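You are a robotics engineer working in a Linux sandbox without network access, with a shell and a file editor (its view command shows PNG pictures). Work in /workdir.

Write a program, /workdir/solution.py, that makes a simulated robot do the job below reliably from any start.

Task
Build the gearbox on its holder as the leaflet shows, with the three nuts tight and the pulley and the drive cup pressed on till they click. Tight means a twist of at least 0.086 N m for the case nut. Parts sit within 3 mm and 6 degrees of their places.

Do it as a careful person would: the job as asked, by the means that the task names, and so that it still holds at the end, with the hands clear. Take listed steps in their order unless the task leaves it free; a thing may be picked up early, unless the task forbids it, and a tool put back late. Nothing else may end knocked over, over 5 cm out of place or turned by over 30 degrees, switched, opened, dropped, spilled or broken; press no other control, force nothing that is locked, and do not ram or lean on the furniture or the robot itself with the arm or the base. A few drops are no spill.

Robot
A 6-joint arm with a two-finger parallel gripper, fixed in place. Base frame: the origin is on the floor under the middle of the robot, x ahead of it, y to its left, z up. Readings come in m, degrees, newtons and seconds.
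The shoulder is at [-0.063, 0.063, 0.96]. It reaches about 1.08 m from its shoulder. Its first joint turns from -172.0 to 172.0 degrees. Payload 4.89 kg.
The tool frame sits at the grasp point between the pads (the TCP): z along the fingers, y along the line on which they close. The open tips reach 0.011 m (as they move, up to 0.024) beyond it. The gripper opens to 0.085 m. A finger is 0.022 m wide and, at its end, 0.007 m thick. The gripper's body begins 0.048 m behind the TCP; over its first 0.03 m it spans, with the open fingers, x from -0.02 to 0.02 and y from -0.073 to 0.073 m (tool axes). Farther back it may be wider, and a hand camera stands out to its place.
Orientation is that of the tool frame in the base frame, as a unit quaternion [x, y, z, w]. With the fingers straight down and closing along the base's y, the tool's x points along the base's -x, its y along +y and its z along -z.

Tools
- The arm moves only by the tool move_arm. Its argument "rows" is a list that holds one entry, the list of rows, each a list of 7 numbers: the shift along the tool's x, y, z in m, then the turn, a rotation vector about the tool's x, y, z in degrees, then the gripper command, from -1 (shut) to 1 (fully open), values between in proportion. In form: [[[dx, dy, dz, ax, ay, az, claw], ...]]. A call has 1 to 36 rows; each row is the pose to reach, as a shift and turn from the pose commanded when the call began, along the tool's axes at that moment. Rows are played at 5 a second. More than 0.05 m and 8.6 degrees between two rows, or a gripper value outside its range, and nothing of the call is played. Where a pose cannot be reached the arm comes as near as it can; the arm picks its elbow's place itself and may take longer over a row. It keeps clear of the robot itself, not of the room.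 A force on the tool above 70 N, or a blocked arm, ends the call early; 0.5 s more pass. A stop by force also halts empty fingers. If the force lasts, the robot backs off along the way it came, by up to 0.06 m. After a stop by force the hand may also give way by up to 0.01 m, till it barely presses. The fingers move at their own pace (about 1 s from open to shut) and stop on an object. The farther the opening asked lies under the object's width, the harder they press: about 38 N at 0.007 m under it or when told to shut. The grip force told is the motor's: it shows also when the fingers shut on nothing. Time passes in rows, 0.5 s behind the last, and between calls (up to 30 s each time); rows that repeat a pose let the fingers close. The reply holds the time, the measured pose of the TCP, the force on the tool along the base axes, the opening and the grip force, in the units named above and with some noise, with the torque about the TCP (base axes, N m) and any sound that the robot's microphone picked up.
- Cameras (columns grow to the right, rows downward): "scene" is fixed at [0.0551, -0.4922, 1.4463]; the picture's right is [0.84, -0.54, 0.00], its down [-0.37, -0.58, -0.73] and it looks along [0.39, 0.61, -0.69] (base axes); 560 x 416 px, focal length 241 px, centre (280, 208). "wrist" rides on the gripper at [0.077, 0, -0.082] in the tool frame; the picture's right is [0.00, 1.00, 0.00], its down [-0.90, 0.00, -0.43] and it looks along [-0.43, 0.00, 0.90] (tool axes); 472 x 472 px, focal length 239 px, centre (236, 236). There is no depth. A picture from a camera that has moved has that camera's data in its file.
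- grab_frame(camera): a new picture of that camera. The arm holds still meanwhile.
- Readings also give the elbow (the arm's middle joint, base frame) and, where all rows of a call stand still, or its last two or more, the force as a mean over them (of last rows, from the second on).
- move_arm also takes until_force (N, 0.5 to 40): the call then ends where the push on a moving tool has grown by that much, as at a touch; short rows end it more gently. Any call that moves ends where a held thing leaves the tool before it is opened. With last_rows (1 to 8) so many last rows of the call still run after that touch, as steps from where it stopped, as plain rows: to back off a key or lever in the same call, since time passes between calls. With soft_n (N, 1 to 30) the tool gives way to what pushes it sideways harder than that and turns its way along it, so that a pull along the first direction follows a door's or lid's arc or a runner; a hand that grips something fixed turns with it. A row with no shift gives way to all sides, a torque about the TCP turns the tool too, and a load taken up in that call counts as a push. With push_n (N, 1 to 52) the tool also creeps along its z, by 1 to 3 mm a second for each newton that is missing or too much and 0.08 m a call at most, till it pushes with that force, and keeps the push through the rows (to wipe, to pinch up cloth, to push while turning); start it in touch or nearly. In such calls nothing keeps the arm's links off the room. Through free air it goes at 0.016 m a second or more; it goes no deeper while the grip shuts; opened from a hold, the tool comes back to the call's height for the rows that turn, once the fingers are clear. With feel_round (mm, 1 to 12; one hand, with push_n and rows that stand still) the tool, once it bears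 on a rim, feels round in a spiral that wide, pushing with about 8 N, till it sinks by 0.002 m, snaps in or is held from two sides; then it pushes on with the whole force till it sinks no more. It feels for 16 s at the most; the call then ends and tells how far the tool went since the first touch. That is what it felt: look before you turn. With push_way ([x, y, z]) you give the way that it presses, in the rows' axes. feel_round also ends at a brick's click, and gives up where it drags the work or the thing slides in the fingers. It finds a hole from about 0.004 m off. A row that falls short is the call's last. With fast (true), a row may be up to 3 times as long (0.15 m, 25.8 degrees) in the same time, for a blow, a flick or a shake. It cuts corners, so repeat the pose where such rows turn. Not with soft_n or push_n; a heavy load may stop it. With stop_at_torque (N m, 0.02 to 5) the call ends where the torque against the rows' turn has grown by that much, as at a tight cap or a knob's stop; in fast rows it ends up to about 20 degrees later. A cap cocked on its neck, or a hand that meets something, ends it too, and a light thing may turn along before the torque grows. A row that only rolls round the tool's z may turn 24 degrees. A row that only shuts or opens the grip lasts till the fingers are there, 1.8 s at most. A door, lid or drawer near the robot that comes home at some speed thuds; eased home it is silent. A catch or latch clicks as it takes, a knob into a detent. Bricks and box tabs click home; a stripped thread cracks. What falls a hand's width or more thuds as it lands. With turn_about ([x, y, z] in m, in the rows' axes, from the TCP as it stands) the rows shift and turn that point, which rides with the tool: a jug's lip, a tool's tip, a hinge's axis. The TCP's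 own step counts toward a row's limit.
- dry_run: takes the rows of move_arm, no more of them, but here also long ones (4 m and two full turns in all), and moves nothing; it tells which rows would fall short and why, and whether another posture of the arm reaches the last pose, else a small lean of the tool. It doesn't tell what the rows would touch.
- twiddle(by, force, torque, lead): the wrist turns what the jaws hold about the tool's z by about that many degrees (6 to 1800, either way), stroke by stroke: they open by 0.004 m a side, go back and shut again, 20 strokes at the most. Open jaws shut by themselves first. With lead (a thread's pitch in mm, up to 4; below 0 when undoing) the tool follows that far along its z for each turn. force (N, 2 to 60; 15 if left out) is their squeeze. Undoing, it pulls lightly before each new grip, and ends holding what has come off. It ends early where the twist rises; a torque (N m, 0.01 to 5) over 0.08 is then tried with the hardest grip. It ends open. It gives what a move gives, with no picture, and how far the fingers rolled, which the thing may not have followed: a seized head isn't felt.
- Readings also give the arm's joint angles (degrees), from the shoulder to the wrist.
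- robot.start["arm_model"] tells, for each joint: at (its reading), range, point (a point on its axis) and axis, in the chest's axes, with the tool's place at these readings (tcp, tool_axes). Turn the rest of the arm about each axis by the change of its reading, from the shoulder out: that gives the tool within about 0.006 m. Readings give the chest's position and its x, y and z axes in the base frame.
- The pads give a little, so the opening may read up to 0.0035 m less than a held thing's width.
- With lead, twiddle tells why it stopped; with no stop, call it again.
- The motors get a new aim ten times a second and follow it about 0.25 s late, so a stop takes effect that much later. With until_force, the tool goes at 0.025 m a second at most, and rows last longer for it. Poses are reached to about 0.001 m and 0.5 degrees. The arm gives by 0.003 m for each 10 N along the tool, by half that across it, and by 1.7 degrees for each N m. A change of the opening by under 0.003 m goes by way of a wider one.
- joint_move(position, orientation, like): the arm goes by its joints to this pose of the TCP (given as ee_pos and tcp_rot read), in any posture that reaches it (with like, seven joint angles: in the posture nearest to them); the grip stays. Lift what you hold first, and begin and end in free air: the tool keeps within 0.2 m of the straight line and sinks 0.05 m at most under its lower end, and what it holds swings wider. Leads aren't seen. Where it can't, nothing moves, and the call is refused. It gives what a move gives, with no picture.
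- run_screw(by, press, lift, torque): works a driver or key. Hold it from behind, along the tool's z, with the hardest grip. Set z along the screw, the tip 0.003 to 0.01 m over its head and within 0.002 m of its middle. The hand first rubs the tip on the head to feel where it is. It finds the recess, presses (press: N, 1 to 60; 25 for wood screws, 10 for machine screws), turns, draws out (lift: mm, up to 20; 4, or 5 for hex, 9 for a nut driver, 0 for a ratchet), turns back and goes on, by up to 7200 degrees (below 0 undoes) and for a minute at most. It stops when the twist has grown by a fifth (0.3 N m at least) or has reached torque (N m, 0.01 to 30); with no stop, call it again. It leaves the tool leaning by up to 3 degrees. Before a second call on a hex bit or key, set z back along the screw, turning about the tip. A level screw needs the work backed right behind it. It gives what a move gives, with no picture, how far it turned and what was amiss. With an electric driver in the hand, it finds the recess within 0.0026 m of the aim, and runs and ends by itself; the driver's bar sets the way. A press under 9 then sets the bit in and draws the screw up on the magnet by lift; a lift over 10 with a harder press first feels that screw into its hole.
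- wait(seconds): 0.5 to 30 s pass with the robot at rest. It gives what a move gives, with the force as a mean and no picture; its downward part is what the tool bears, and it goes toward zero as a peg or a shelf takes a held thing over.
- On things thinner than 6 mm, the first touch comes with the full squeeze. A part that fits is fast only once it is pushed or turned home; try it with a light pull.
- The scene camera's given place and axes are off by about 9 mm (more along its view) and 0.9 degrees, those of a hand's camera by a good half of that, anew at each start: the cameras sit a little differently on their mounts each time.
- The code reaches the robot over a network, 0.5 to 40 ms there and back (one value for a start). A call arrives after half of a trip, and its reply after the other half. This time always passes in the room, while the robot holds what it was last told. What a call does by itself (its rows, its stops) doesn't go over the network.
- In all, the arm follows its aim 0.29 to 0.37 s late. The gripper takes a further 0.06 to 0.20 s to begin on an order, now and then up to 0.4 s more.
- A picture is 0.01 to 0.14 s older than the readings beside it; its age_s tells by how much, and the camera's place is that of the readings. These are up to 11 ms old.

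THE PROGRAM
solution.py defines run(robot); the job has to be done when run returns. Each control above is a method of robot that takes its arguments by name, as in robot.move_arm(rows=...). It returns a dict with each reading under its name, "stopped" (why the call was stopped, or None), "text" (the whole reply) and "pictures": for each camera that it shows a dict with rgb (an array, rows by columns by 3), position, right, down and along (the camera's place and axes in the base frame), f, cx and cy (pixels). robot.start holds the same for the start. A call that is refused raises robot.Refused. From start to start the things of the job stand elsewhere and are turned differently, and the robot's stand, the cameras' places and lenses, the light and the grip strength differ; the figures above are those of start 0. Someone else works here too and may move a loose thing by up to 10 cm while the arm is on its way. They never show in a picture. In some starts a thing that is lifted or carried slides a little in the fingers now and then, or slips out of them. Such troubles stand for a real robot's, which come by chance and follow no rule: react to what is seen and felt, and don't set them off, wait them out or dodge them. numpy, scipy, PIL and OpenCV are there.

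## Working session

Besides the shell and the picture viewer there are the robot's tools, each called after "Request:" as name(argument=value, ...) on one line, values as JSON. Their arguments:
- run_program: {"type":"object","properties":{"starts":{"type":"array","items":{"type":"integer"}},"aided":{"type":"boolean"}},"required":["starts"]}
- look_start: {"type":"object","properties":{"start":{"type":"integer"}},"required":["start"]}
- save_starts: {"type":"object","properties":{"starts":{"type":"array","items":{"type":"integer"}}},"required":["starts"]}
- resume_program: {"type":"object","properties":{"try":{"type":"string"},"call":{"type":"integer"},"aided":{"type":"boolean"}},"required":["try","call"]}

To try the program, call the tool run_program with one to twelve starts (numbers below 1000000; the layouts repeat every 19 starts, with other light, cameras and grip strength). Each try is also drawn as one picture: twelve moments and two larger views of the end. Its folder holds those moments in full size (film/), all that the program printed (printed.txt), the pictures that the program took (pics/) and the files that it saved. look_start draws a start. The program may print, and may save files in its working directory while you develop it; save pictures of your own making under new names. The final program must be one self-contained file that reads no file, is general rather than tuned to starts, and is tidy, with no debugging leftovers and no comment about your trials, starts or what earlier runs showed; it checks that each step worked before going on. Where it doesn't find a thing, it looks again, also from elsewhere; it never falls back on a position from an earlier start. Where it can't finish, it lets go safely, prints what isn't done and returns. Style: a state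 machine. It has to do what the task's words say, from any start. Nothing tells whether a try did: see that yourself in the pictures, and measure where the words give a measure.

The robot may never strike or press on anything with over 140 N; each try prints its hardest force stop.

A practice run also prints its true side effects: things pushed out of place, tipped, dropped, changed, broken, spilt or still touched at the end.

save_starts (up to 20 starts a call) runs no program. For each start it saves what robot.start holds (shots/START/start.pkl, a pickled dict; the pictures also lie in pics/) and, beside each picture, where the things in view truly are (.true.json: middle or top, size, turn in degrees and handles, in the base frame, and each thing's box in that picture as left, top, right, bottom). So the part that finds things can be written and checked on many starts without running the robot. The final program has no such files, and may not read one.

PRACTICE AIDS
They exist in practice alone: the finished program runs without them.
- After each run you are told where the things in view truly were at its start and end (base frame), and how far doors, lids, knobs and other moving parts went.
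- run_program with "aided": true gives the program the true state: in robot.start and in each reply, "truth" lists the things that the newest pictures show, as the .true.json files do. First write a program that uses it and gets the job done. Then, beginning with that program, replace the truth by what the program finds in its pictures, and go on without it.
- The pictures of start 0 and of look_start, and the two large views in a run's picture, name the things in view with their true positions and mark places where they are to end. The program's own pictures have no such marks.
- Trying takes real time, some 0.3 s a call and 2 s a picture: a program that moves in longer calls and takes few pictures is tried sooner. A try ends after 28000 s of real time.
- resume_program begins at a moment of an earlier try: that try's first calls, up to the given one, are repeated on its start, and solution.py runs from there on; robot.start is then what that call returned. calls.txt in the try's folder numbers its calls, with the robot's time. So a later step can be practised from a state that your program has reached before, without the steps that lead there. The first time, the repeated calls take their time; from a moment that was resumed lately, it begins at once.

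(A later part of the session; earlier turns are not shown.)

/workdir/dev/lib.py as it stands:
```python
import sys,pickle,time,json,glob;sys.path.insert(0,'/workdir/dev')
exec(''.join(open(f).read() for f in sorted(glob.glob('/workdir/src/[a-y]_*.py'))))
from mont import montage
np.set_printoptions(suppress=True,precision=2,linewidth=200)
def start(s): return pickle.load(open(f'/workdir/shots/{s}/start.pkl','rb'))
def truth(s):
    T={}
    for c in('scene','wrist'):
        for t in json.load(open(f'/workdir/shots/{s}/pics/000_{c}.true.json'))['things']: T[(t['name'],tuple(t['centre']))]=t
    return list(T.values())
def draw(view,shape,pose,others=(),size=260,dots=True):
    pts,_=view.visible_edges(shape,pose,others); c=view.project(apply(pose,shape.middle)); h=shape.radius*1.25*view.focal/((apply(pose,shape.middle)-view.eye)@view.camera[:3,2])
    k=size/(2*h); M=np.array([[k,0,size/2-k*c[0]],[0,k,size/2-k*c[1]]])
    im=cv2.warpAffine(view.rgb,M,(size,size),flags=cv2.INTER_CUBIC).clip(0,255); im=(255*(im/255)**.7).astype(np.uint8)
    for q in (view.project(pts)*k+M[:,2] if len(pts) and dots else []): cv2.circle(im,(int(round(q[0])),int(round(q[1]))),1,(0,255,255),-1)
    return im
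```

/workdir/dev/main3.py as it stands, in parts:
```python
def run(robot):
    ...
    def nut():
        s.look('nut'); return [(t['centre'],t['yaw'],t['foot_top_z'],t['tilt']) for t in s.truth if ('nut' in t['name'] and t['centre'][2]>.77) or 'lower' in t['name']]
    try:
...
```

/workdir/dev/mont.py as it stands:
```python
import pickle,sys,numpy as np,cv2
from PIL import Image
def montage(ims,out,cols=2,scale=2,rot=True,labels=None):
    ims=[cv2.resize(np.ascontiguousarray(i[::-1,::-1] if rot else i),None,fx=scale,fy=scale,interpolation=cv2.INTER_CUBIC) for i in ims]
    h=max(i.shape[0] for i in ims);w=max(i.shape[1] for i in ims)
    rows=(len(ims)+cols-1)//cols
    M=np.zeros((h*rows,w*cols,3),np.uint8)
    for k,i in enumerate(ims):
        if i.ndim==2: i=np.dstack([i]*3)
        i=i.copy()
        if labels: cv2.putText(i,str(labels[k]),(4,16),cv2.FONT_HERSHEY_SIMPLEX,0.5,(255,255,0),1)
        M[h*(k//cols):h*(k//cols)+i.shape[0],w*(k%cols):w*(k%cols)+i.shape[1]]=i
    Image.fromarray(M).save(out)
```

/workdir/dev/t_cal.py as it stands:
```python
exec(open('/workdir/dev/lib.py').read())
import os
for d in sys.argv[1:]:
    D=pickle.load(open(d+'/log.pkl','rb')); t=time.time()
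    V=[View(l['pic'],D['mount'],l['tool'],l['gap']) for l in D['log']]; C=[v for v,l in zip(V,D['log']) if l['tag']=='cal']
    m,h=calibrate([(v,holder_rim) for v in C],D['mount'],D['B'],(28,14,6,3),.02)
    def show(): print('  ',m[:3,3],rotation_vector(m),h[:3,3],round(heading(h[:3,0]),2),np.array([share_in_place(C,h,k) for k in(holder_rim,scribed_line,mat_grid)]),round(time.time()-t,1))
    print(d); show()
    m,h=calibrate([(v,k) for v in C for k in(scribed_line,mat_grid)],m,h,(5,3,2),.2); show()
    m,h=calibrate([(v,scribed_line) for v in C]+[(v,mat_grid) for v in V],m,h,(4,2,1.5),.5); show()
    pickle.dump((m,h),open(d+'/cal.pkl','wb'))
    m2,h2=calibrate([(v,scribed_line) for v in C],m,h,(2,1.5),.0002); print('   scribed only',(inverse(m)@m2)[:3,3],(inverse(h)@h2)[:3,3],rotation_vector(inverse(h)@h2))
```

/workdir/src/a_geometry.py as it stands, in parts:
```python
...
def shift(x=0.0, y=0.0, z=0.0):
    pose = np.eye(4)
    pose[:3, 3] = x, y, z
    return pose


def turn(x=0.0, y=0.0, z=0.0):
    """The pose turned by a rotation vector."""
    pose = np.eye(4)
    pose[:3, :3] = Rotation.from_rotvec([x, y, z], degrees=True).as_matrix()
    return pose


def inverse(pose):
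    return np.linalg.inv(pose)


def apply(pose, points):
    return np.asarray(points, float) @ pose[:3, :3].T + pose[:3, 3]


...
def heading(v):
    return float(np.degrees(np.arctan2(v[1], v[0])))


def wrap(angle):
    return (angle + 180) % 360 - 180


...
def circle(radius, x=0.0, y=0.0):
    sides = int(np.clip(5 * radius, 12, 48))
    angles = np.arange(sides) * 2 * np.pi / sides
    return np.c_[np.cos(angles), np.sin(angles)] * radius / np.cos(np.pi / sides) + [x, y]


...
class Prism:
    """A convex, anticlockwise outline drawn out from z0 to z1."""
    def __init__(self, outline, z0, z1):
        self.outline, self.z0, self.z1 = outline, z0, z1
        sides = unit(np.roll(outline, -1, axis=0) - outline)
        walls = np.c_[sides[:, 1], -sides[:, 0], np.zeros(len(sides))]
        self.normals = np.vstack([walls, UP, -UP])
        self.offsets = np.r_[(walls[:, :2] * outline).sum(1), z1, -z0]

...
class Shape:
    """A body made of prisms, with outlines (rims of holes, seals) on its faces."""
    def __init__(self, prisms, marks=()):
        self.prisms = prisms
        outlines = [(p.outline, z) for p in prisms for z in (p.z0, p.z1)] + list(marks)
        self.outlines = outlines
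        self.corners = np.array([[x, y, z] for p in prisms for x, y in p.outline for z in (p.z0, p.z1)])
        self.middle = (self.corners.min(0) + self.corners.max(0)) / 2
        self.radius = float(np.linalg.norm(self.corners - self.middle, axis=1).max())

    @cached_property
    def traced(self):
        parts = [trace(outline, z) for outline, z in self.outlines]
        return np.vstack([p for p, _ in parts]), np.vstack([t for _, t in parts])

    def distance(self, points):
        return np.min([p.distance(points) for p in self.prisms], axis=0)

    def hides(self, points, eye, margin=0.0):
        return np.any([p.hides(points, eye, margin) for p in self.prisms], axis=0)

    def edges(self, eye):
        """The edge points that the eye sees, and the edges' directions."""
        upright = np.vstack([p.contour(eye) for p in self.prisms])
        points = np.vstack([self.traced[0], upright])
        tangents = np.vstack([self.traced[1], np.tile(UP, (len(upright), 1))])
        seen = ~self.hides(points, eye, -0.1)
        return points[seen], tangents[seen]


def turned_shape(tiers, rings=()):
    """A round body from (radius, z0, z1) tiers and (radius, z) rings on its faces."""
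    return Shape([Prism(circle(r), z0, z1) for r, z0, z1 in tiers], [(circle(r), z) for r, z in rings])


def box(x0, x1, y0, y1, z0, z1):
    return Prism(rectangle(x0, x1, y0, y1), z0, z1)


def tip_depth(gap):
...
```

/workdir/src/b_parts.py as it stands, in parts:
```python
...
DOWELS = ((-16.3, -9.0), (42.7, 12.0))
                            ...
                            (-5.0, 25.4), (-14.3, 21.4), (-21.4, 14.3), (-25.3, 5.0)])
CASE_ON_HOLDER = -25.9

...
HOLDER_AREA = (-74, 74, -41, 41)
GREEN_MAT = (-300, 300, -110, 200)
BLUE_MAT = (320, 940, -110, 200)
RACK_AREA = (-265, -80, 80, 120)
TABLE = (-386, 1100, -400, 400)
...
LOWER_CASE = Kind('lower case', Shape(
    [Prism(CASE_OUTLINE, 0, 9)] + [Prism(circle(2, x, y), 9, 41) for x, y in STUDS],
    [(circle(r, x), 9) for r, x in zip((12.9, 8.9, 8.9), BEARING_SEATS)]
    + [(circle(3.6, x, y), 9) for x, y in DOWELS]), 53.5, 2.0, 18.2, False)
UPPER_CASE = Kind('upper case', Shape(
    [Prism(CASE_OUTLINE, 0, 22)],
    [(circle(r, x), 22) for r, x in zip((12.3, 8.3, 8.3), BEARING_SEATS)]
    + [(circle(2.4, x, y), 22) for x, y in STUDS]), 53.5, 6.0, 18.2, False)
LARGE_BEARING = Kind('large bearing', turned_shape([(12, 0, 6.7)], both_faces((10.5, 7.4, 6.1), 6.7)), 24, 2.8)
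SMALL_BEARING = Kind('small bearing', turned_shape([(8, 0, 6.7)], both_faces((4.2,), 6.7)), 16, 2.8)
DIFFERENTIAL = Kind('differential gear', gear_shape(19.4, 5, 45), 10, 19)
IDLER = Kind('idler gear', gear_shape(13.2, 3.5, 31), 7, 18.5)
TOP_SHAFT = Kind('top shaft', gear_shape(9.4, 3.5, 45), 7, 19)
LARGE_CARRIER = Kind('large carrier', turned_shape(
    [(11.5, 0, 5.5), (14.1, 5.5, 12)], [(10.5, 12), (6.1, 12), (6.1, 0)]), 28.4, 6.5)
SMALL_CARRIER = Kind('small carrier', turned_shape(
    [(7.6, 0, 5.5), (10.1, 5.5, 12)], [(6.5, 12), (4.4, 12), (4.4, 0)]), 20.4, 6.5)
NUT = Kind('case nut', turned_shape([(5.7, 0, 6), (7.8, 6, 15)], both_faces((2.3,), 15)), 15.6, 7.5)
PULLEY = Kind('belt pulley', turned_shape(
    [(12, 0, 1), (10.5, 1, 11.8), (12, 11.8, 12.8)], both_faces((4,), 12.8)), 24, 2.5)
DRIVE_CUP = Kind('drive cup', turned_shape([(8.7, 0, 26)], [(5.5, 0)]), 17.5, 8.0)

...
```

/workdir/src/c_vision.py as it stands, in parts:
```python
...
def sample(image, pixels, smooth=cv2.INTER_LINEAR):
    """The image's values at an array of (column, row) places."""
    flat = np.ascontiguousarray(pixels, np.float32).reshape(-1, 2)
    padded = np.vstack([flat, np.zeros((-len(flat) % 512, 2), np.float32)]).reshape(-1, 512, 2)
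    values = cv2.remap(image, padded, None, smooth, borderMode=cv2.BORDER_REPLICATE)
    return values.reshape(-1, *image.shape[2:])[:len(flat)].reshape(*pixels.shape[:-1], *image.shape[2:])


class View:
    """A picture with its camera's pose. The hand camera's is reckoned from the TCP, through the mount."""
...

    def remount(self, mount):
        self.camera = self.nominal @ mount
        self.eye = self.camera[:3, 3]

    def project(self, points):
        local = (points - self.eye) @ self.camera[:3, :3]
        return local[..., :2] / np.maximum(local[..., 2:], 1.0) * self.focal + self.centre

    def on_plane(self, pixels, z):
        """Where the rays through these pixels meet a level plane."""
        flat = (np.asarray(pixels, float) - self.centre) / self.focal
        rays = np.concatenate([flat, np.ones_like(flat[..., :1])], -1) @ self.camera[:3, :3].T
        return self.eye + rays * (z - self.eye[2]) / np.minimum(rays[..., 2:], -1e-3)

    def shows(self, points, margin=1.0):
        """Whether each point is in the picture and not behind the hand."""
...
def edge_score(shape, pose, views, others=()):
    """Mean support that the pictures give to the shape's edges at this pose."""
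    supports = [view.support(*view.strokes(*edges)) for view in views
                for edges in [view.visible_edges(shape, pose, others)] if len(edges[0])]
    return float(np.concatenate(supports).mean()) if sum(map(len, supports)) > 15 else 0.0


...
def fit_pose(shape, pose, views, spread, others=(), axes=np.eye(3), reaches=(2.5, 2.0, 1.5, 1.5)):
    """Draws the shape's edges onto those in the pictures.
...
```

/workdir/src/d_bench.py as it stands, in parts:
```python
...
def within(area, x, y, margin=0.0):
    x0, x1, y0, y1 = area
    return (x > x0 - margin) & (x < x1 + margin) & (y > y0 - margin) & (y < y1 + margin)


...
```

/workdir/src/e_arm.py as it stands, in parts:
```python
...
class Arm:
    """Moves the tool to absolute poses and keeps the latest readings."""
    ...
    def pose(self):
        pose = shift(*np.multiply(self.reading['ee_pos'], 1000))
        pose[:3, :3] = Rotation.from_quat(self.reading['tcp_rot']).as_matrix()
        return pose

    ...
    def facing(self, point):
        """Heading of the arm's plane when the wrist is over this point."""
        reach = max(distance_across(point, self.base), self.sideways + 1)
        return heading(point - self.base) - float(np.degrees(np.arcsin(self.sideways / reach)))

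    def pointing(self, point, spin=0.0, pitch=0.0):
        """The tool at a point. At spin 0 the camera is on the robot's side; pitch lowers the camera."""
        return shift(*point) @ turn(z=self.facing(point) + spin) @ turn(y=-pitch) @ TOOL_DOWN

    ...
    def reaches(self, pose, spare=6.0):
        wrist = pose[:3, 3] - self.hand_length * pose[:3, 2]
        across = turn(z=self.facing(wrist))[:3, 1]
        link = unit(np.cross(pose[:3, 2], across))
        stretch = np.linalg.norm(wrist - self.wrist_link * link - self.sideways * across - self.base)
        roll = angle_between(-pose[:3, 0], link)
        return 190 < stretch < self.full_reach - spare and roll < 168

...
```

```bash
cd /workdir; (python3 dev/t_cal.py runs/014_start{1,3,4,6,7,8} > /tmp/a.txt &  python3 dev/t_cal.py runs/014_start{9,10,12,14,16,17} runs/015_* > /tmp/b.txt; wait); cat /tmp/a.txt /tmp/b.txt | awk 'NR%5==1||NR%5==4||NR%5==0'
```

```text
runs/014_start1
   [  -3.32  -35.92 -114.74] [-0.07 -0.51 -0.26] [582.84 309.81 750.  ] -90.01 [0.98 1.   0.94] 0.9
   scribed only [-0.01 -0.03  0.12] [-0.57  0.14  0.  ] [ 0.    0.   -0.01]
runs/014_start3
   [  -1.12  -36.58 -104.2 ] [-0.76 -0.04  0.1 ] [683.09 359.74 750.  ] -90.0 [0.82 0.99 0.88] 0.9
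   scribed only [ 0.01 -0.06  0.17] [-0.51  0.09  0.  ] [ 0.    0.   -0.02]
runs/014_start4
   [   0.49  -38.37 -112.37] [-0.29 -0.36  0.39] [682.8  210.05 750.  ] -90.02 [0.47 0.99 0.94] 1.1
   scribed only [-0.04 -0.02  0.13] [-0.46  0.14  0.  ] [ 0.  0. -0.]
runs/014_start6
   [  -2.3   -36.87 -113.06] [-0.08 -0.32 -0.41] [632.88 310.05 750.  ] -90.0 [0.5  1.   0.92] 0.8
   scribed only [-0.02 -0.02  0.05] [-0.41  0.16  0.  ] [0. 0. 0.]
runs/014_start7
   [   9.05  -35.53 -105.07] [0.19 0.27 0.05] [ 348.52 -687.97  750.  ] -135.01 [0.98 1.   0.92] 0.9
   scribed only [-0.06 -0.04  0.13] [-0.43  0.11  0.  ] [ 0.    0.   -0.02]
runs/014_start8
   [   1.37  -36.38 -100.61] [-0.15 -0.16  0.27] [582.7  309.67 750.  ] -89.97 [0.65 0.96 0.94] 1.0
   scribed only [0.03 0.   0.02] [-0.65  0.17  0.  ] [ 0.  0. -0.]
runs/014_start9
   [ -2.09 -29.28 -93.02] [0.26 0.09 0.62] [632.84 359.93 750.  ] -90.01 [0.53 0.97 0.95] 0.9
   scribed only [-0.02 -0.06  0.12] [-0.5   0.14  0.  ] [ 0.    0.   -0.03]
runs/014_start10
   [  -1.36  -32.15 -109.77] [ 0.35  0.21 -0.38] [632.85 410.08 750.  ] -89.97 [0.25 1.   0.96] 0.9
   scribed only [-0.01 -0.01  0.11] [-0.52  0.08  0.  ] [ 0.  0. -0.]
runs/014_start12
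   [   0.9   -31.89 -113.21] [-0.47  0.03  0.11] [582.92 209.91 750.  ] -90.0 [0.66 0.99 0.97] 0.9
   scribed only [-0.03 -0.04  0.11] [-0.47  0.14  0.  ] [0.   0.   0.01]
runs/014_start14
   [  -6.52  -35.74 -117.95] [-0.37 -0.06 -0.27] [ 348.49 -687.67  750.  ] -135.0 [0.41 1.   0.91] 0.8
   scribed only [-0.06 -0.02  0.14] [-0.42  0.14  0.  ] [0.   0.   0.03]
runs/014_start16
   [   0.34  -33.69 -112.93] [-0.08 -0.07  0.2 ] [633.06 259.87 750.  ] -90.01 [0.55 0.99 0.92] 0.8
   scribed only [-0.01 -0.05  0.07] [-0.48  0.11  0.  ] [ 0.    0.   -0.01]
runs/014_start17
   [  -2.06  -34.99 -109.96] [0.24 0.1  0.13] [682.75 360.04 750.  ] -89.99 [0.82 1.   0.92] 1.1
   scribed only [ 0.03 -0.03  0.14] [-0.5   0.14  0.  ] [ 0.  0. -0.]
runs/015_start18
   [   1.39  -39.64 -103.82] [ 0.93  0.42 -0.11] [334.48 560.5  750.  ] -44.99 [0.63 0.91 0.95] 0.8
   scribed only [-0.01  0.02  0.1 ] [-0.49  0.13  0.  ] [0.   0.   0.04]
runs/015_start24
   [   2.03  -34.   -110.03] [ 0.18 -0.52  0.05] [583.04 310.24 750.  ] -89.98 [0.68 0.97 0.93] 0.8
   scribed only [-0.02 -0.04  0.05] [-0.45  0.09  0.  ] [ 0.    0.   -0.01]
runs/015_start30
   [   3.18  -38.6  -111.84] [-0.95  0.35  0.39] [ 418.97 -617.42  750.  ] -135.0 [0.53 0.84 0.94] 0.8
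   scribed only [-0.02 -0.06  0.21] [-0.48  0.1   0.  ] [ 0.    0.   -0.09]
runs/015_start37
   [  -5.28  -39.34 -117.18] [ 0.21 -0.25 -0.43] [334.22 560.48 750.  ] -45.0 [0.92 0.91 0.94] 0.8
   scribed only [-0.   -0.06  0.26] [-0.39  0.19  0.  ] [0.   0.   0.07]
```

```bash
cd /workdir; cat >> dev/lib.py <<'E'
NAMES={'lower gear case':LOWER_CASE,'upper gear case':UPPER_CASE,'large ball bearing':LARGE_BEARING,'small ball bearing':SMALL_BEARING,'differential gear':DIFFERENTIAL,'idler gear':IDLER,'top shaft':TOP_SHAFT,'large bearing carrier':LARGE_CARRIER,'small bearing carrier':SMALL_CARRIER,'case nut':NUT,'belt pulley':PULLEY,'drive cup':DRIVE_CUP}
SETS=sorted(glob.glob('/workdir/runs/01[145]_start*'),key=lambda d:int(d.split('start')[-1]))
def load(d):
    D=pickle.load(open(d+'/log.pkl','rb')); m,h=pickle.load(open(d+'/cal.pkl','rb'))
    V=[View(l['pic'],m,l['tool'],l['gap']) for l in D['log']]
    T=[]
    for l in D['log']:
        for t in l['truth']:
            if t['name'] in NAMES and not any(u['name']==t['name'] and np.linalg.norm(np.subtract(u['centre'],t['centre']))<.004 for u in T): T.append(t)
    return D,V,h,T
def truepose(t):
    k=NAMES[t['name']]; return shift(*np.multiply(t['centre'],1000))@turn(z=t['yaw'])@shift(*-k.shape.middle)
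E
cat > /tmp/v.py <<'E'
exec(open('/workdir/dev/lib.py').read())
for d in SETS:
    D,V,h,T=load(d); arm=Arm(type('R',(),dict(start=D['start'])))
    far=[]
    for t in T:
        k=NAMES[t['name']]; p=truepose(t); g=apply(p,[k.grip_x,0,k.grip_z+23])
        need=next((q for q in range(0,-70,-5) if arm.reaches(arm.pointing(g,0,-q))),None)
        b=apply(inverse(h),g)
        if need or t['tilt']>4 or b[1]>170 or abs(b[0])>310: far.append(f"{k.name} lean {need} tilt {t['tilt']} at {b[:2].round()}"+(f" axis {wrap(t['yaw']-arm.facing(g)):.0f}" if not k.is_round else ''))
    print(d.split('_')[-1],len(T),apply(inverse(h),arm.base).round(),'; '.join(far))
E
python3 /tmp/v.py
```

```text
start0 16 [ 310. -523.  210.] 
start1 18 [ 310. -523.  210.] differential gear lean 0 tilt 29 at [-32. 108.]; differential gear lean 0 tilt 29 at [-28. 107.]
start2 16 [-690. -323.  210.] upper case lean -10 tilt 0 at [164.  75.] axis 43; differential gear lean 0 tilt 29 at [-249.   63.]; case nut lean 0 tilt 0 at [-349.   90.]; case nut lean -30 tilt 0 at [270.  14.]; belt pulley lean -5 tilt 0 at [208. -92.]
start3 16 [ 360. -623.  210.] differential gear lean -30 tilt 0 at [-287.  159.]; case nut lean -20 tilt 0 at [-229.  171.]
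start4 16 [ 210. -623.  210.] 
start5 16 [ 310. -523.  210.] 
start6 16 [ 310. -573.  210.] case nut lean 0 tilt 0 at [-155.  178.]
start7 16 [-282. -690.  210.] lower case lean 0 tilt 2 at [-314.   -7.] axis -82; upper case lean -10 tilt 0 at [265.  91.] axis -55; idler gear lean 0 tilt 0 at [-178.  178.]
start8 16 [ 310. -523.  210.] 
start9 16 [ 360. -573.  210.] differential gear lean 0 tilt 29 at [-249.   62.]; small bearing lean -10 tilt 0 at [-261.  152.]; case nut lean -5 tilt 0 at [-192.  163.]
start10 16 [ 410. -573.  210.] differential gear lean -20 tilt 0 at [-276.  148.]; case nut lean -10 tilt 0 at [-194.  164.]
start11 16 [-182. -691.  210.] small carrier lean -5 tilt 0 at [162. 165.]; case nut lean -5 tilt 0 at [236. 136.]; small bearing lean 0 tilt 0 at [-318.    2.]
start12 16 [ 210. -523.  210.] small carrier lean 0 tilt 0 at [311.  43.]
start13 16 [ 360. -623.  210.] large bearing lean -5 tilt 0 at [-156.  159.]; differential gear lean -15 tilt 29 at [-231.  144.]
start14 16 [-282. -690.  210.] small carrier lean -5 tilt 0 at [136. 152.]; case nut lean 0 tilt 0 at [-332.  134.]
start15 16 [-447. -541.  210.] differential gear lean 0 tilt 0 at [-287.  236.]; case nut lean 0 tilt 0 at [-332.   36.]
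start16 16 [ 260. -573.  210.] differential gear lean 0 tilt 29 at [-96. -50.]
start17 16 [ 360. -623.  210.] small carrier lean 0 tilt 0 at [352. -29.]; belt pulley lean -15 tilt 0 at [-174.  181.]
start18 16 [ 202. -590.  210.] differential gear lean 0 tilt 29 at [-284.  120.]; top shaft lean 0 tilt 0 at [-98. 177.]; small bearing lean 0 tilt 0 at [-345.  -37.]
start24 16 [ 310. -523.  210.] 
start30 16 [-183. -690.  210.] small carrier lean -5 tilt 0 at [161. 164.]; case nut lean -5 tilt 0 at [236. 135.]; small bearing lean 0 tilt 0 at [-318.    2.]
start37 16 [ 202. -590.  210.] differential gear lean 0 tilt 29 at [-284.  120.]; small bearing lean 0 tilt 0 at [-345.  -37.]; top shaft lean 0 tilt 0 at [-98. 177.]
```

```bash
cd /workdir; cat > /tmp/v.py <<'E'
exec(open('/workdir/dev/lib.py').read())
def sil(v,shape,pose):
    m=np.zeros(v.rgb.shape[:2],np.uint8)
    for p in shape.prisms:
        c=np.array([[x,y,z] for x,y in p.outline for z in(p.z0,p.z1)])
        cv2.fillConvexPoly(m,cv2.convexHull(np.round(v.project(apply(pose,c))*8).astype(np.int32)),1,shift=3)
    return m
pix=np.stack(np.meshgrid(np.arange(472.),np.arange(472.)),-1)
S={}
for d in SETS:
    D,V,h,T=load(d)
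    for v in V:
        g=apply(inverse(h),v.on_plane(pix[::4,::4],742)); x,y=g[...,0],g[...,1]; ok=v.shows(apply(h,g).reshape(-1,3),4).reshape(x.shape)
        L=np.log(v.rgb+8); l4=L[::4,::4]
        gm=ok&within(GREEN_MAT,x,y,-5)&~within(HOLDER_AREA,x,y,10)&~within(RACK_AREA,x,y,10)
        if gm.sum()<300: continue
        G=np.median(l4[gm],0); S.setdefault('green abs',[]).append(G)
        for n,m in(('wood',within(TABLE,x,y,-10)&(y<-120)),('blue',within(BLUE_MAT,x,y,-5)),('holder',within(HOLDER_AREA,x,y,-8)),('rack',within(RACK_AREA,x,y,-8))):
            if (m&ok).sum()>100: S.setdefault(n,[]).append(np.median(l4[m&ok],0)-G)
        for t in T:
            k=NAMES[t['name']]; p=truepose(t)
            if t['tilt']>4 or not v.shows(apply(p,k.shape.corners),3).all() or np.linalg.norm(p[:3,3]-v.eye)>330: continue
            m=cv2.erode(sil(v,k.shape,p),np.ones((3,3)))>0
            S.setdefault(k.name,[]).append(np.median(L[m],0)-G)
W,H=1000,700; im=np.full((H,2*W,3),255,np.uint8)
cols=[(0,160,0),(200,160,60),(0,90,255),(130,130,130),(255,200,0),(0,0,0),(0,200,200),(90,40,0),(160,0,160),(255,0,255),(255,0,0),(255,120,0),(0,0,120),(120,200,255),(120,255,120),(200,200,200),(120,0,0)]
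for i,(n,a) in enumerate(S.items()):
    a=np.array(a); f=np.c_[a[:,0]-a[:,1],a[:,2]-a[:,1],a.mean(1)]
    print(f'{n:20s}',len(a),*[np.percentile(f[:,j],[1,10,50,90,99]) for j in range(3)])
E
python3 /tmp/v.py
```

```text
green abs            484 [-0.38 -0.35 -0.25 -0.19 -0.16] [-0.35 -0.3  -0.25 -0.19 -0.17] [4.41 4.66 4.83 5.04 5.17]
wood                 299 [0.28 0.36 0.41 0.42 0.43] [-0.12 -0.1  -0.07 -0.04 -0.01] [0.13 0.18 0.27 0.39 0.49]
holder               267 [0.21 0.24 0.27 0.28 0.29] [0.16 0.18 0.22 0.23 0.25] [-0.03  0.02  0.43  0.62  0.77]
rack                 167 [0.38 0.45 0.48 0.51 0.52] [-0.23 -0.22 -0.2  -0.11 -0.07] [0.03 0.07 0.2  0.3  0.34]
large carrier        98 [0.37 0.49 0.69 0.87 0.91] [0.38 0.51 0.75 0.92 0.99] [-0.75 -0.55 -0.31  0.08  0.32]
idler gear           102 [0.2  0.24 0.28 0.29 0.3 ] [0.13 0.16 0.17 0.19 0.23] [0.23 0.41 0.52 0.62 0.69]
small bearing        232 [0.08 0.19 0.25 0.31 0.4 ] [0.03 0.16 0.25 0.33 0.39] [-0.83 -0.38 -0.09  0.2   0.44]
top shaft            112 [0.09 0.13 0.24 0.3  0.37] [-0.05  0.01  0.11  0.21  0.26] [-0.36 -0.29 -0.14  0.53  0.84]
small carrier        223 [0.48 0.66 0.9  1.02 1.07] [0.42 0.62 0.9  1.03 1.11] [-0.78 -0.7  -0.5   0.04  0.32]
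case nut             315 [0.96 1.46 1.76 1.87 1.97] [0.03 0.15 0.27 0.35 0.38] [-1.36 -1.19 -0.95 -0.29  0.12]
large bearing        97 [-0.05 -0.01  0.11  0.21  0.28] [0.19 0.38 0.48 0.56 0.57] [-0.4  -0.26 -0.11  0.16  0.26]
lower case           45 [0.24 0.25 0.26 0.28 0.29] [0.19 0.2  0.21 0.22 0.23] [-0.7  -0.59 -0.52 -0.38 -0.29]
upper case           44 [0.21 0.24 0.26 0.28 0.29] [0.15 0.2  0.22 0.24 0.24] [-0.45  0.05  0.23  0.28  0.34]
blue                 127 [-0.04 -0.02 -0.01  0.01  0.02] [0.37 0.38 0.41 0.43 0.44] [-0.15 -0.11 -0.02  0.06  0.18]
belt pulley          122 [0.28 0.64 1.22 1.27 1.29] [-1.46 -1.38 -1.19 -0.05  0.04] [-0.91 -0.84 -0.72  0.32  0.58]
differential gear    72 [-0.01  0.18  0.27  0.29  0.29] [-0.    0.1   0.2   0.21  0.22] [-0.81 -0.7  -0.42 -0.01  0.09]
drive cup            84 [-0.06  0.    0.09  0.39  0.48] [-0.19 -0.09  0.01  0.15  0.18] [-1.55 -1.48 -1.19 -0.55 -0.29]
```

```bash
cd /workdir; cat > /tmp/v.py <<'E'
exec(open('/workdir/dev/lib.py').read())
# rack and pin sizes
D,V,h,T=load('/workdir/runs/014_start8')
best=[]
for H in np.arange(4,16,1.):
    sh=Shape([box(-92.5,92.5,-20,20,-8,H-8+0)])
    p=fit_pose(sh,h@shift(-172.5,100,0),V,[5,5,.01,.01,.01,2]); print(H,apply(inverse(h),p[:3,3]),round(edge_score(sh,p,V),3))
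for H in np.arange(4,14,1.):
  for r in (2,2.5,3):
    sh=Shape([Prism(circle(r,x+CASE_ON_HOLDER,y),0,H) for x,y in DOWELS]); p=fit_pose(sh,h,V[1:6],[1,1,.01,.01,.01,.5]); print('pin',H,r,apply(inverse(h),p[:3,3]),round(edge_score(sh,p,V[1:6]),3))
E
python3 /tmp/v.py
```

```text
4.0 [-172.96   99.86   -0.  ] 0.419
5.0 [-172.89   99.49   -0.  ] 0.408
6.0 [-172.85   99.71   -0.  ] 0.412
7.0 [-172.89   99.96   -0.  ] 0.421
8.0 [-172.88   98.84   -0.  ] 0.42
9.0 [-172.93   98.68   -0.  ] 0.455
10.0 [-172.99   98.42    0.  ] 0.482
11.0 [-172.97   98.22    0.01] 0.504
12.0 [-172.79   97.95    0.  ] 0.511
13.0 [-172.7   100.83   -0.  ] 0.421
14.0 [-172.78  100.31   -0.  ] 0.42
15.0 [-172.81   98.82   -0.01] 0.439
pin 4.0 2 [ 0.39 -0.77  0.  ] 0.418
pin 4.0 2.5 [ 0.25  0.02 -0.  ] 0.546
pin 4.0 3 [-0.22  0.11  0.  ] 0.679
pin 5.0 2 [ 0.55 -0.56  0.  ] 0.439
pin 5.0 2.5 [ 0.36 -0.15 -0.  ] 0.528
pin 5.0 3 [-0.19  0.13  0.  ] 0.649
pin 6.0 2 [ 0.43 -0.63  0.  ] 0.467
pin 6.0 2.5 [ 0.42 -0.05  0.  ] 0.534
pin 6.0 3 [-0.18  0.13  0.  ] 0.653
pin 7.0 2 [ 0.21 -0.77 -0.  ] 0.489
pin 7.0 2.5 [0.35 0.13 0.  ] 0.54
pin 7.0 3 [-0.16  0.12  0.  ] 0.649
pin 8.0 2 [ 0.12 -0.81 -0.  ] 0.484
pin 8.0 2.5 [0.13 0.31 0.  ] 0.565
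pin 8.0 3 [-0.17  0.09 -0.  ] 0.64
pin 9.0 2 [ 0.1  -0.83 -0.  ] 0.468
pin 9.0 2.5 [ 0.08  0.29 -0.  ] 0.564
pin 9.0 3 [-0.21  0.09  0.  ] 0.619
pin 10.0 2 [ 0.06 -0.79 -0.  ] 0.447
pin 10.0 2.5 [ 0.09  0.24 -0.  ] 0.557
pin 10.0 3 [-0.24  0.1   0.  ] 0.6
pin 11.0 2 [-0.08 -0.86 -0.  ] 0.421
pin 11.0 2.5 [ 0.13  0.23 -0.  ] 0.524
pin 11.0 3 [-0.24  0.09  0.  ] 0.572
pin 12.0 2 [-0.16 -0.85 -0.  ] 0.401
pin 12.0 2.5 [ 0.15  0.23 -0.  ] 0.49
pin 12.0 3 [-0.22  0.06  0.  ] 0.547
pin 13.0 2 [-0.39 -0.66 -0.  ] 0.389
pin 13.0 2.5 [ 0.16  0.29 -0.  ] 0.476
pin 13.0 3 [-0.23  0.07  0.  ] 0.523
```

```bash
cd /workdir; cat > /tmp/v.py <<'E'
exec(open('/workdir/dev/lib.py').read())
from scipy.optimize import minimize
D,V,h,T=load('/workdir/runs/014_start8')
def f(p):
    sh=Shape([box(p[0],p[1],p[2],p[3],-8,p[4])]); return -edge_score(sh,h,V)
for H in (4,8,12):
    r=minimize(f,[-265,-80,80,118,H],method='Nelder-Mead',options=dict(initial_simplex=np.array([-265,-80,80,118,H])+np.vstack([np.zeros(5),2*np.eye(5)]),maxfev=200)); print(r.x,r.fun)
sh=Shape([box(*r.x[:4],-8,r.x[4])])
ims=[draw(v,sh,h,size=480) for v in V if v.shows(apply(h,sh.middle)[None]).all()][:6]
montage(ims,'/tmp/m.png',3,1,False)
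E
python3 /tmp/v.py
```

```text
[-265.04  -75.41   78.1   122.03    3.74] -0.7063181069626173
[-265.16  -75.41   78.12  122.      3.75] -0.7064342659728108
[-264.98  -75.47   78.07  122.02    3.74] -0.706232120911412
```

View /tmp/m.png

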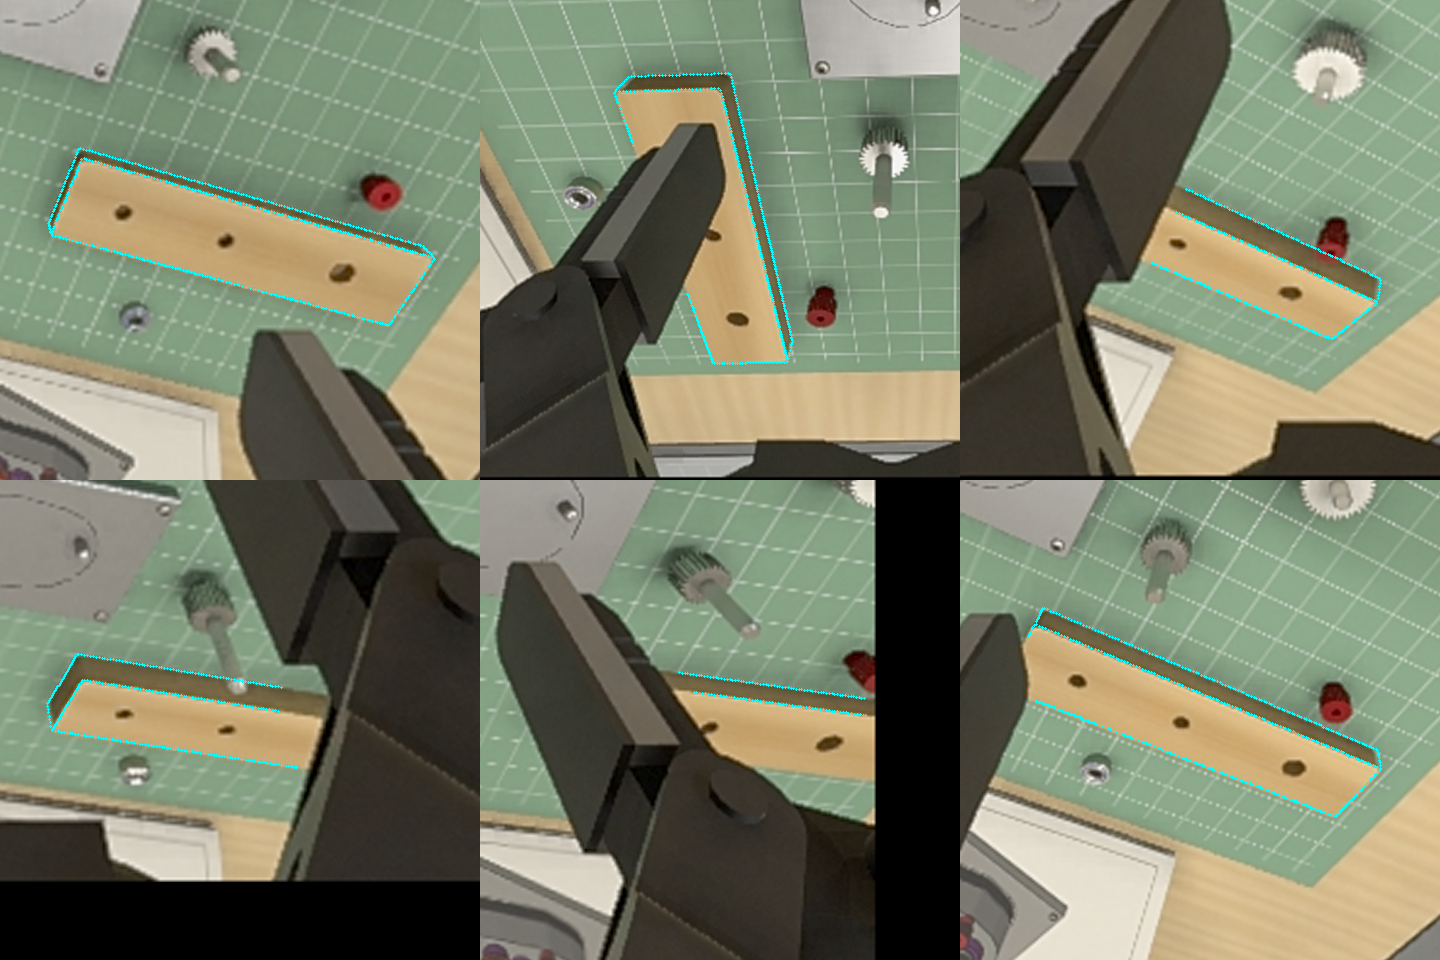

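```bash
cd /workdir; python3 - <<'E'
s=open('src/b_parts.py').read()
s=s.replace("RACK_AREA = (-265, -80, 80, 120)","RACK_AREA = (-265, -75, 78, 122)").replace("CASE_ON_HOLDER = -25.9","CASE_ON_HOLDER = -26.3")
open('src/b_parts.py','w').write(s)
s=open('src/c_vision.py').read()
s=s.replace('''    def remount(self, mount):''','''    @cached_property
    def tint(self):
        """Red and blue against green, which neither shade nor exposure changes much."""
        logs = np.log(cv2.GaussianBlur(self.rgb, (0, 0), 0.7) + 8)
        return logs[..., (0, 2)] - logs[..., 1:2]

    @cached_property
    def lightness(self):
        return np.log(cv2.GaussianBlur(self.rgb, (0, 0), 0.7) + 8).mean(2)

    @cached_property
    def pixels(self):
        return np.stack(np.meshgrid(*map(np.arange, self.rgb.shape[1::-1])), -1).astype(float)

    @cached_property
    def open_sight(self):
        """The pixels that the hand leaves free."""
        rays = np.dstack([(self.pixels[::4, ::4] - self.centre) / self.focal, np.ones(self.lightness[::4, ::4].shape)])
        free = self.shows(apply(self.camera, 250 * rays), 2).astype(np.uint8)
        return cv2.erode(cv2.resize(free, self.rgb.shape[1::-1], interpolation=cv2.INTER_NEAREST), np.ones((5, 5))) > 0

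    def silhouette(self, shape, pose):
        mask = np.zeros(self.lightness.shape, np.uint8)
        for prism in shape.prisms:
            pixels = self.project(apply(pose, prism.corners)).clip(-3000, 3000)
            cv2.fillConvexPoly(mask, cv2.convexHull(np.round(8 * pixels).astype(np.int32)), 1, shift=3)
        return mask

    def remount(self, mount):''')
open('src/c_vision.py','w').write(s)
s=open('src/a_geometry.py').read()
s=s.replace('''        self.outline, self.z0, self.z1 = outline, z0, z1
''','''        self.outline, self.z0, self.z1 = outline, z0, z1
        self.corners = np.array([[x, y, z] for x, y in outline for z in (z0, z1)])
''').replace("np.array([[x, y, z] for p in prisms for x, y in p.outline for z in (p.z0, p.z1)])","np.vstack([p.corners for p in prisms])")
open('src/a_geometry.py','w').write(s)
E
cat > src/f_room.py <<'E'

# ---------------------------------------------------------------- what lies where

WOOD, GREEN, BLUE, STEEL, BEECH = (0.14, -0.28), (-0.26, -0.21), (-0.27, 0.2), (0.0, 0.0), (0.21, -0.41)
# Area, height and tint of each level surface; later ones cover earlier ones.
SURFACES = ((TABLE, -10, WOOD), (GREEN_MAT, -8, GREEN), (BLUE_MAT, -8, BLUE), (RACK_AREA, 4, BEECH), (HOLDER_AREA, 0, STEEL))
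WORK_AREA = (-384, 420, -390, 330)


class Bench:
    """The holder's pose, the fixed things round it, and the parts."""

    def __init__(self, pose):
        self.pose = pose
        self.cast = np.zeros(2)
        self.loose, self.fitted = [], []

    def local(self, points):
        return apply(inverse(self.pose), points)

    def height(self, points):
        """Height of the bare bench under each point."""
        x, y, _ = np.moveaxis(self.local(points), -1, 0)
        heights = np.full(x.shape, float(SURFACES[0][1]))
        for area, top, _ in SURFACES[1:]:
            heights[within(area, x, y)] = top
        return heights + self.pose[2, 3]

    def lower(self, shape, pose):
        """The pose, moved up or down till the shape touches the bench."""
        corners = apply(pose, shape.corners)
        return shift(z=(self.height(corners) - corners[:, 2]).max()) @ pose

    def pixels_on(self, view, area, top, margin):
        x, y, _ = np.moveaxis(self.local(view.on_plane(view.pixels, self.pose[2, 3] + top)), -1, 0)
        return within(area, x, y, margin)

    def learn_cast(self, views):
        """The colour cast of light and camera, from the green mat."""
        tints = [view.tint[self.pixels_on(view, GREEN_MAT, -8, -5) & view.open_sight] for view in views]
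        self.cast = np.median(np.vstack(tints), axis=0) - GREEN

    def standout(self, view):
        """From 0 to 1 for each pixel: how unlike the bare bench it looks."""
        result = np.zeros(view.lightness.shape, np.float32)
        covered = np.zeros(result.shape, bool)
        for area, top, tint in SURFACES[::-1]:
            face = self.pixels_on(view, area, top, -1) & ~covered
            near = (self.pixels_on(view, area, top, 2) | self.pixels_on(view, area, -8, 2)) & ~covered
            unlike = (np.linalg.norm(view.tint - self.cast - tint, axis=-1) - 0.1) / 0.1
            if (face & view.open_sight).sum() > 50:
                darker = np.median(view.lightness[face & view.open_sight]) - view.lightness
                unlike = np.maximum(unlike, face * (darker - (0.2 if tint == STEEL else 0.7)) / 0.2)
            unlike = unlike.clip(0, 1)
            result = np.where(near, np.where(result > 0, np.minimum(1 - (result - 1), unlike), unlike) + 0, result) if False else result
            self.parts = getattr(self, 'parts', [])
            result[near] = np.maximum(result[near], 1 - unlike[near])
            covered |= face
        return 1 - result
E
cat > /tmp/v.py <<'E'
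exec(open('/workdir/dev/lib.py').read())
ims=[]
for d in [SETS[i] for i in (5,13,15,18)]:
    D,V,h,T=load(d); b=Bench(h); t=time.time(); b.learn_cast(V[1:6])
    x,y=np.meshgrid(np.arange(-384,420,2.),np.arange(330,-390,-2.)); P=apply(h,np.dstack([x,y,0*x])); P[...,2]=b.height(P)+4
    tot=0;cnt=0
    for v in V:
        px=v.project(P); ray=v.eye-P; dist=np.linalg.norm(ray,axis=-1)
        w=sample(v.open_sight.astype(np.float32),px)*(ray[...,2]/dist>.6)*(200/dist)**2*((px>0)&(px<471)).all(-1)
        tot=tot+w*sample(b.standout(v),px); cnt=cnt+w
    M=tot/np.maximum(cnt,1e-3); print(time.time()-t,b.cast)
    im=np.dstack([M*255]*3).astype(np.uint8); im[cnt<1e-3]=(0,0,80)
    for t in T:
        q=b.local(np.multiply(t['centre'],1000)); cv2.circle(im,(int((q[0]+384)/2),int((330-q[1])/2)),1,(255,0,0),-1)
    ims.append(im)
montage(ims,'/tmp/m.png',2,2,False)
E
python3 /tmp/v.py
```

```text
9.752842426300049 [-0.02 -0.02]
8.037925481796265 [ 0.08 -0.11]
7.905361890792847 [0.02 0.01]
7.983142137527466 [ 0.01 -0.05]
```

View /tmp/m.png

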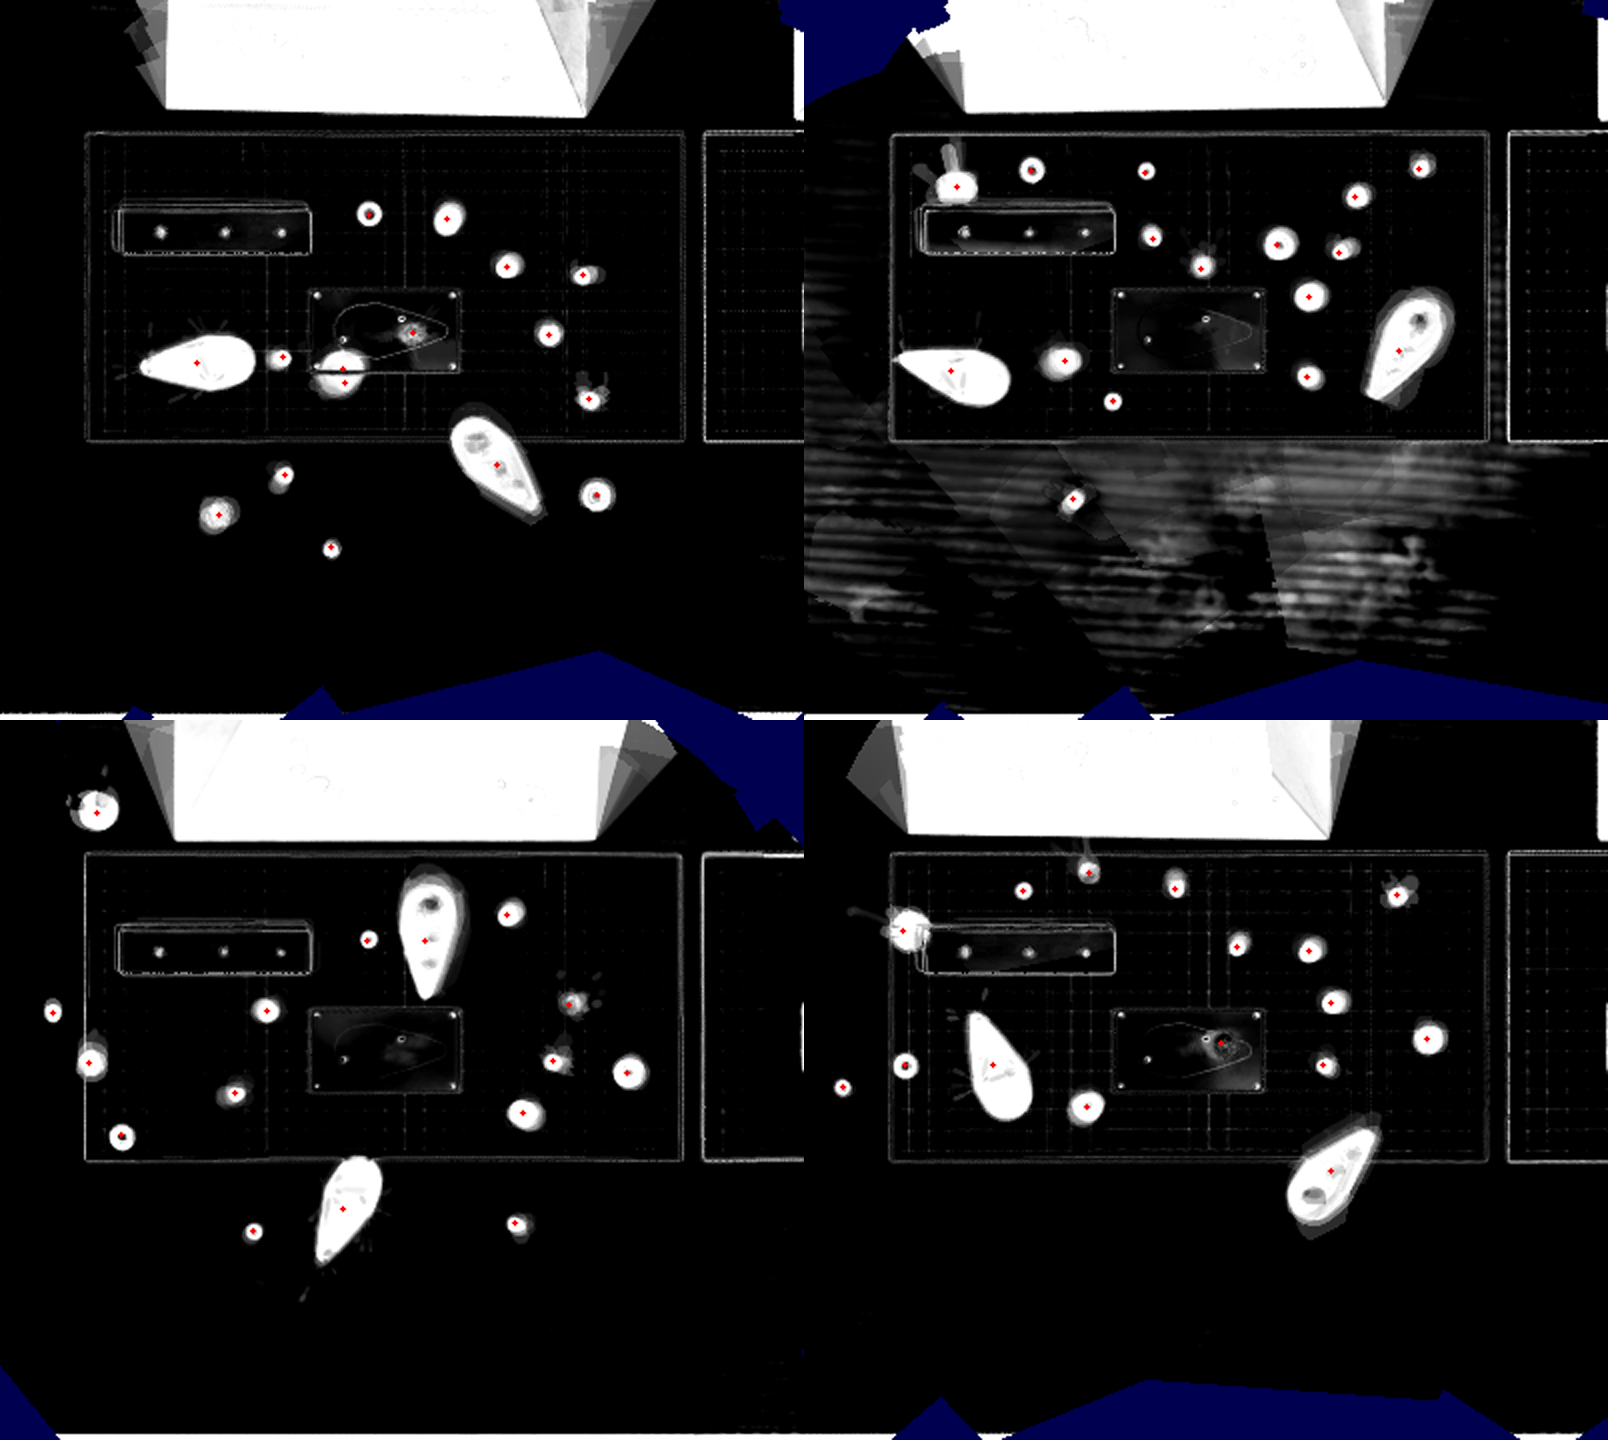

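```bash
cd /workdir; cat > /tmp/v.py <<'E'
exec(open('/workdir/dev/lib.py').read())
RACK=Shape([box(*RACK_AREA,-8,4)])
O={}
for d in SETS:
    D,V,h,T=load(d); seen={}
    for l in D['log']:
        for t in l['truth']:
            if t['name'] not in NAMES: seen[(t['name'],tuple(np.round(t['centre'],2)))]=t
    out=[]
    for t in seen.values():
        c=apply(inverse(h),np.multiply(t['centre'],1000))
        if t['name']=='leaflet': out.append(f"{c.round()} {wrap(t['yaw']-heading(h[:3,0])):.0f} {t['size']}")
        else: O.setdefault(t['name'],[]).append([*c[:2],max(t['size'][:2])*500,t['foot_top_z'][1]*1000-750])
    print(d.split('_')[-1],round(edge_score(RACK,h,V),2),*out)
for n,a in O.items(): a=np.array(a); print(n,a.min(0).round(),a.max(0).round())
E
python3 /tmp/v.py
```

```text
start0 0.67 [  7. 313. 123.] 0 [0.42, 0.193, 0.265] [620. 306. 123.] 0 [0.42, 0.193, 0.265]
start1 0.72 [-25. 316. 123.] 1 [0.42, 0.193, 0.265] [620. 306. 123.] 0 [0.42, 0.193, 0.265]
start2 0.65 [  9. 317. 123.] 1 [0.42, 0.193, 0.265]
start3 0.72 [ 43. 317. 123.] 1 [0.42, 0.193, 0.265] [620. 306. 123.] 0 [0.42, 0.193, 0.265]
start4 0.7 [ -0. 306. 123.] 0 [0.42, 0.193, 0.265] [620. 306. 123.] 0 [0.42, 0.193, 0.265]
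start5 0.73 [ -8. 313. 123.] -1 [0.42, 0.193, 0.265] [620. 306. 123.] -0 [0.42, 0.193, 0.265]
start6 0.68 [ 22. 311. 123.] 1 [0.42, 0.193, 0.265] [620. 306. 123.] 0 [0.42, 0.193, 0.265]
start7 0.74
start8 0.7 [ -0. 306. 123.] -0 [0.42, 0.193, 0.265] [620. 306. 123.] -0 [0.42, 0.193, 0.265]
start9 0.62 [ 49. 311. 123.] 0 [0.42, 0.193, 0.265] [620. 306. 123.] 0 [0.42, 0.193, 0.265]
start10 0.68 [ 34. 310. 123.] -0 [0.42, 0.193, 0.265] [620. 306. 123.] -0 [0.42, 0.193, 0.265]
start11 0.67 [ 14. 302. 123.] 0 [0.42, 0.193, 0.265] [620. 306. 123.] 0 [0.42, 0.193, 0.265]
start12 0.69 [  9. 306. 123.] -1 [0.42, 0.193, 0.265] [620. 306. 123.] -0 [0.42, 0.193, 0.265]
start13 0.71 [-15. 316. 123.] 1 [0.42, 0.193, 0.265] [620. 306. 123.] 0 [0.42, 0.193, 0.265]
start14 0.69 [ -6. 307. 123.] -0 [0.42, 0.193, 0.265] [621. 306. 123.] -0 [0.42, 0.193, 0.265]
start15 0.66 [ -0. 306. 123.] 0 [0.42, 0.193, 0.265] [619. 306. 123.] 0 [0.42, 0.193, 0.265]
start16 0.71 [-29. 312. 123.] 2 [0.42, 0.193, 0.265] [620. 306. 123.] 0 [0.42, 0.193, 0.265]
start17 0.73 [-44. 312. 123.] -0 [0.42, 0.193, 0.265] [620. 306. 123.] -0 [0.42, 0.193, 0.265]
start18 0.7 [-69. 309. 123.] -1 [0.42, 0.193, 0.265] [620. 305. 123.] -0 [0.42, 0.193, 0.265]
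start24 0.7 [ -8. 313. 123.] -1 [0.42, 0.193, 0.265]
start30 0.7 [ 14. 302. 123.] 0 [0.42, 0.193, 0.265] [620. 306. 123.] 0 [0.42, 0.193, 0.265]
start37 0.7 [-69. 309. 123.] -1 [0.42, 0.193, 0.265] [620. 306. 123.] 0 [0.42, 0.193, 0.265]
stripped gear [455.  15.  24.  13.] [455.  16.  24.  13.]
pod plate [-461. -101.   36.    7.] [-460. -100.   36.    7.]
thumb nut [-590.  -42.    8.    7.] [-445.  -41.    8.    7.]
lap transponder [-455.   16.   11.    7.] [-455.   17.   11.    7.]
brushless motor [-563. -105.   34.   31.] [-562. -103.   34.   31.]
cooling fan [-519.   16.   16.    2.] [-517.   17.   16.    2.]
speed controller [-585.   16.   17.   16.] [-585.   17.   17.   16.]
bumper plate [-480.  120.   40.    8.] [-480.  121.   40.    8.]
wide foam wheel [-585.   89.   23.   41.] [-585.   89.   23.   41.]
foam wheel [620.  -0.  27.  98.] [620.   1.  27.  98.]
new gear [620.  -0.  24.  50.] [620.   1.  24.  50.]
narrow foam wheel [-585.  166.   23.   41.] [-585.  168.   23.   41.]
pan car chassis [-750.   29.  142.   90.] [-750.   29.  142.   90.]
```

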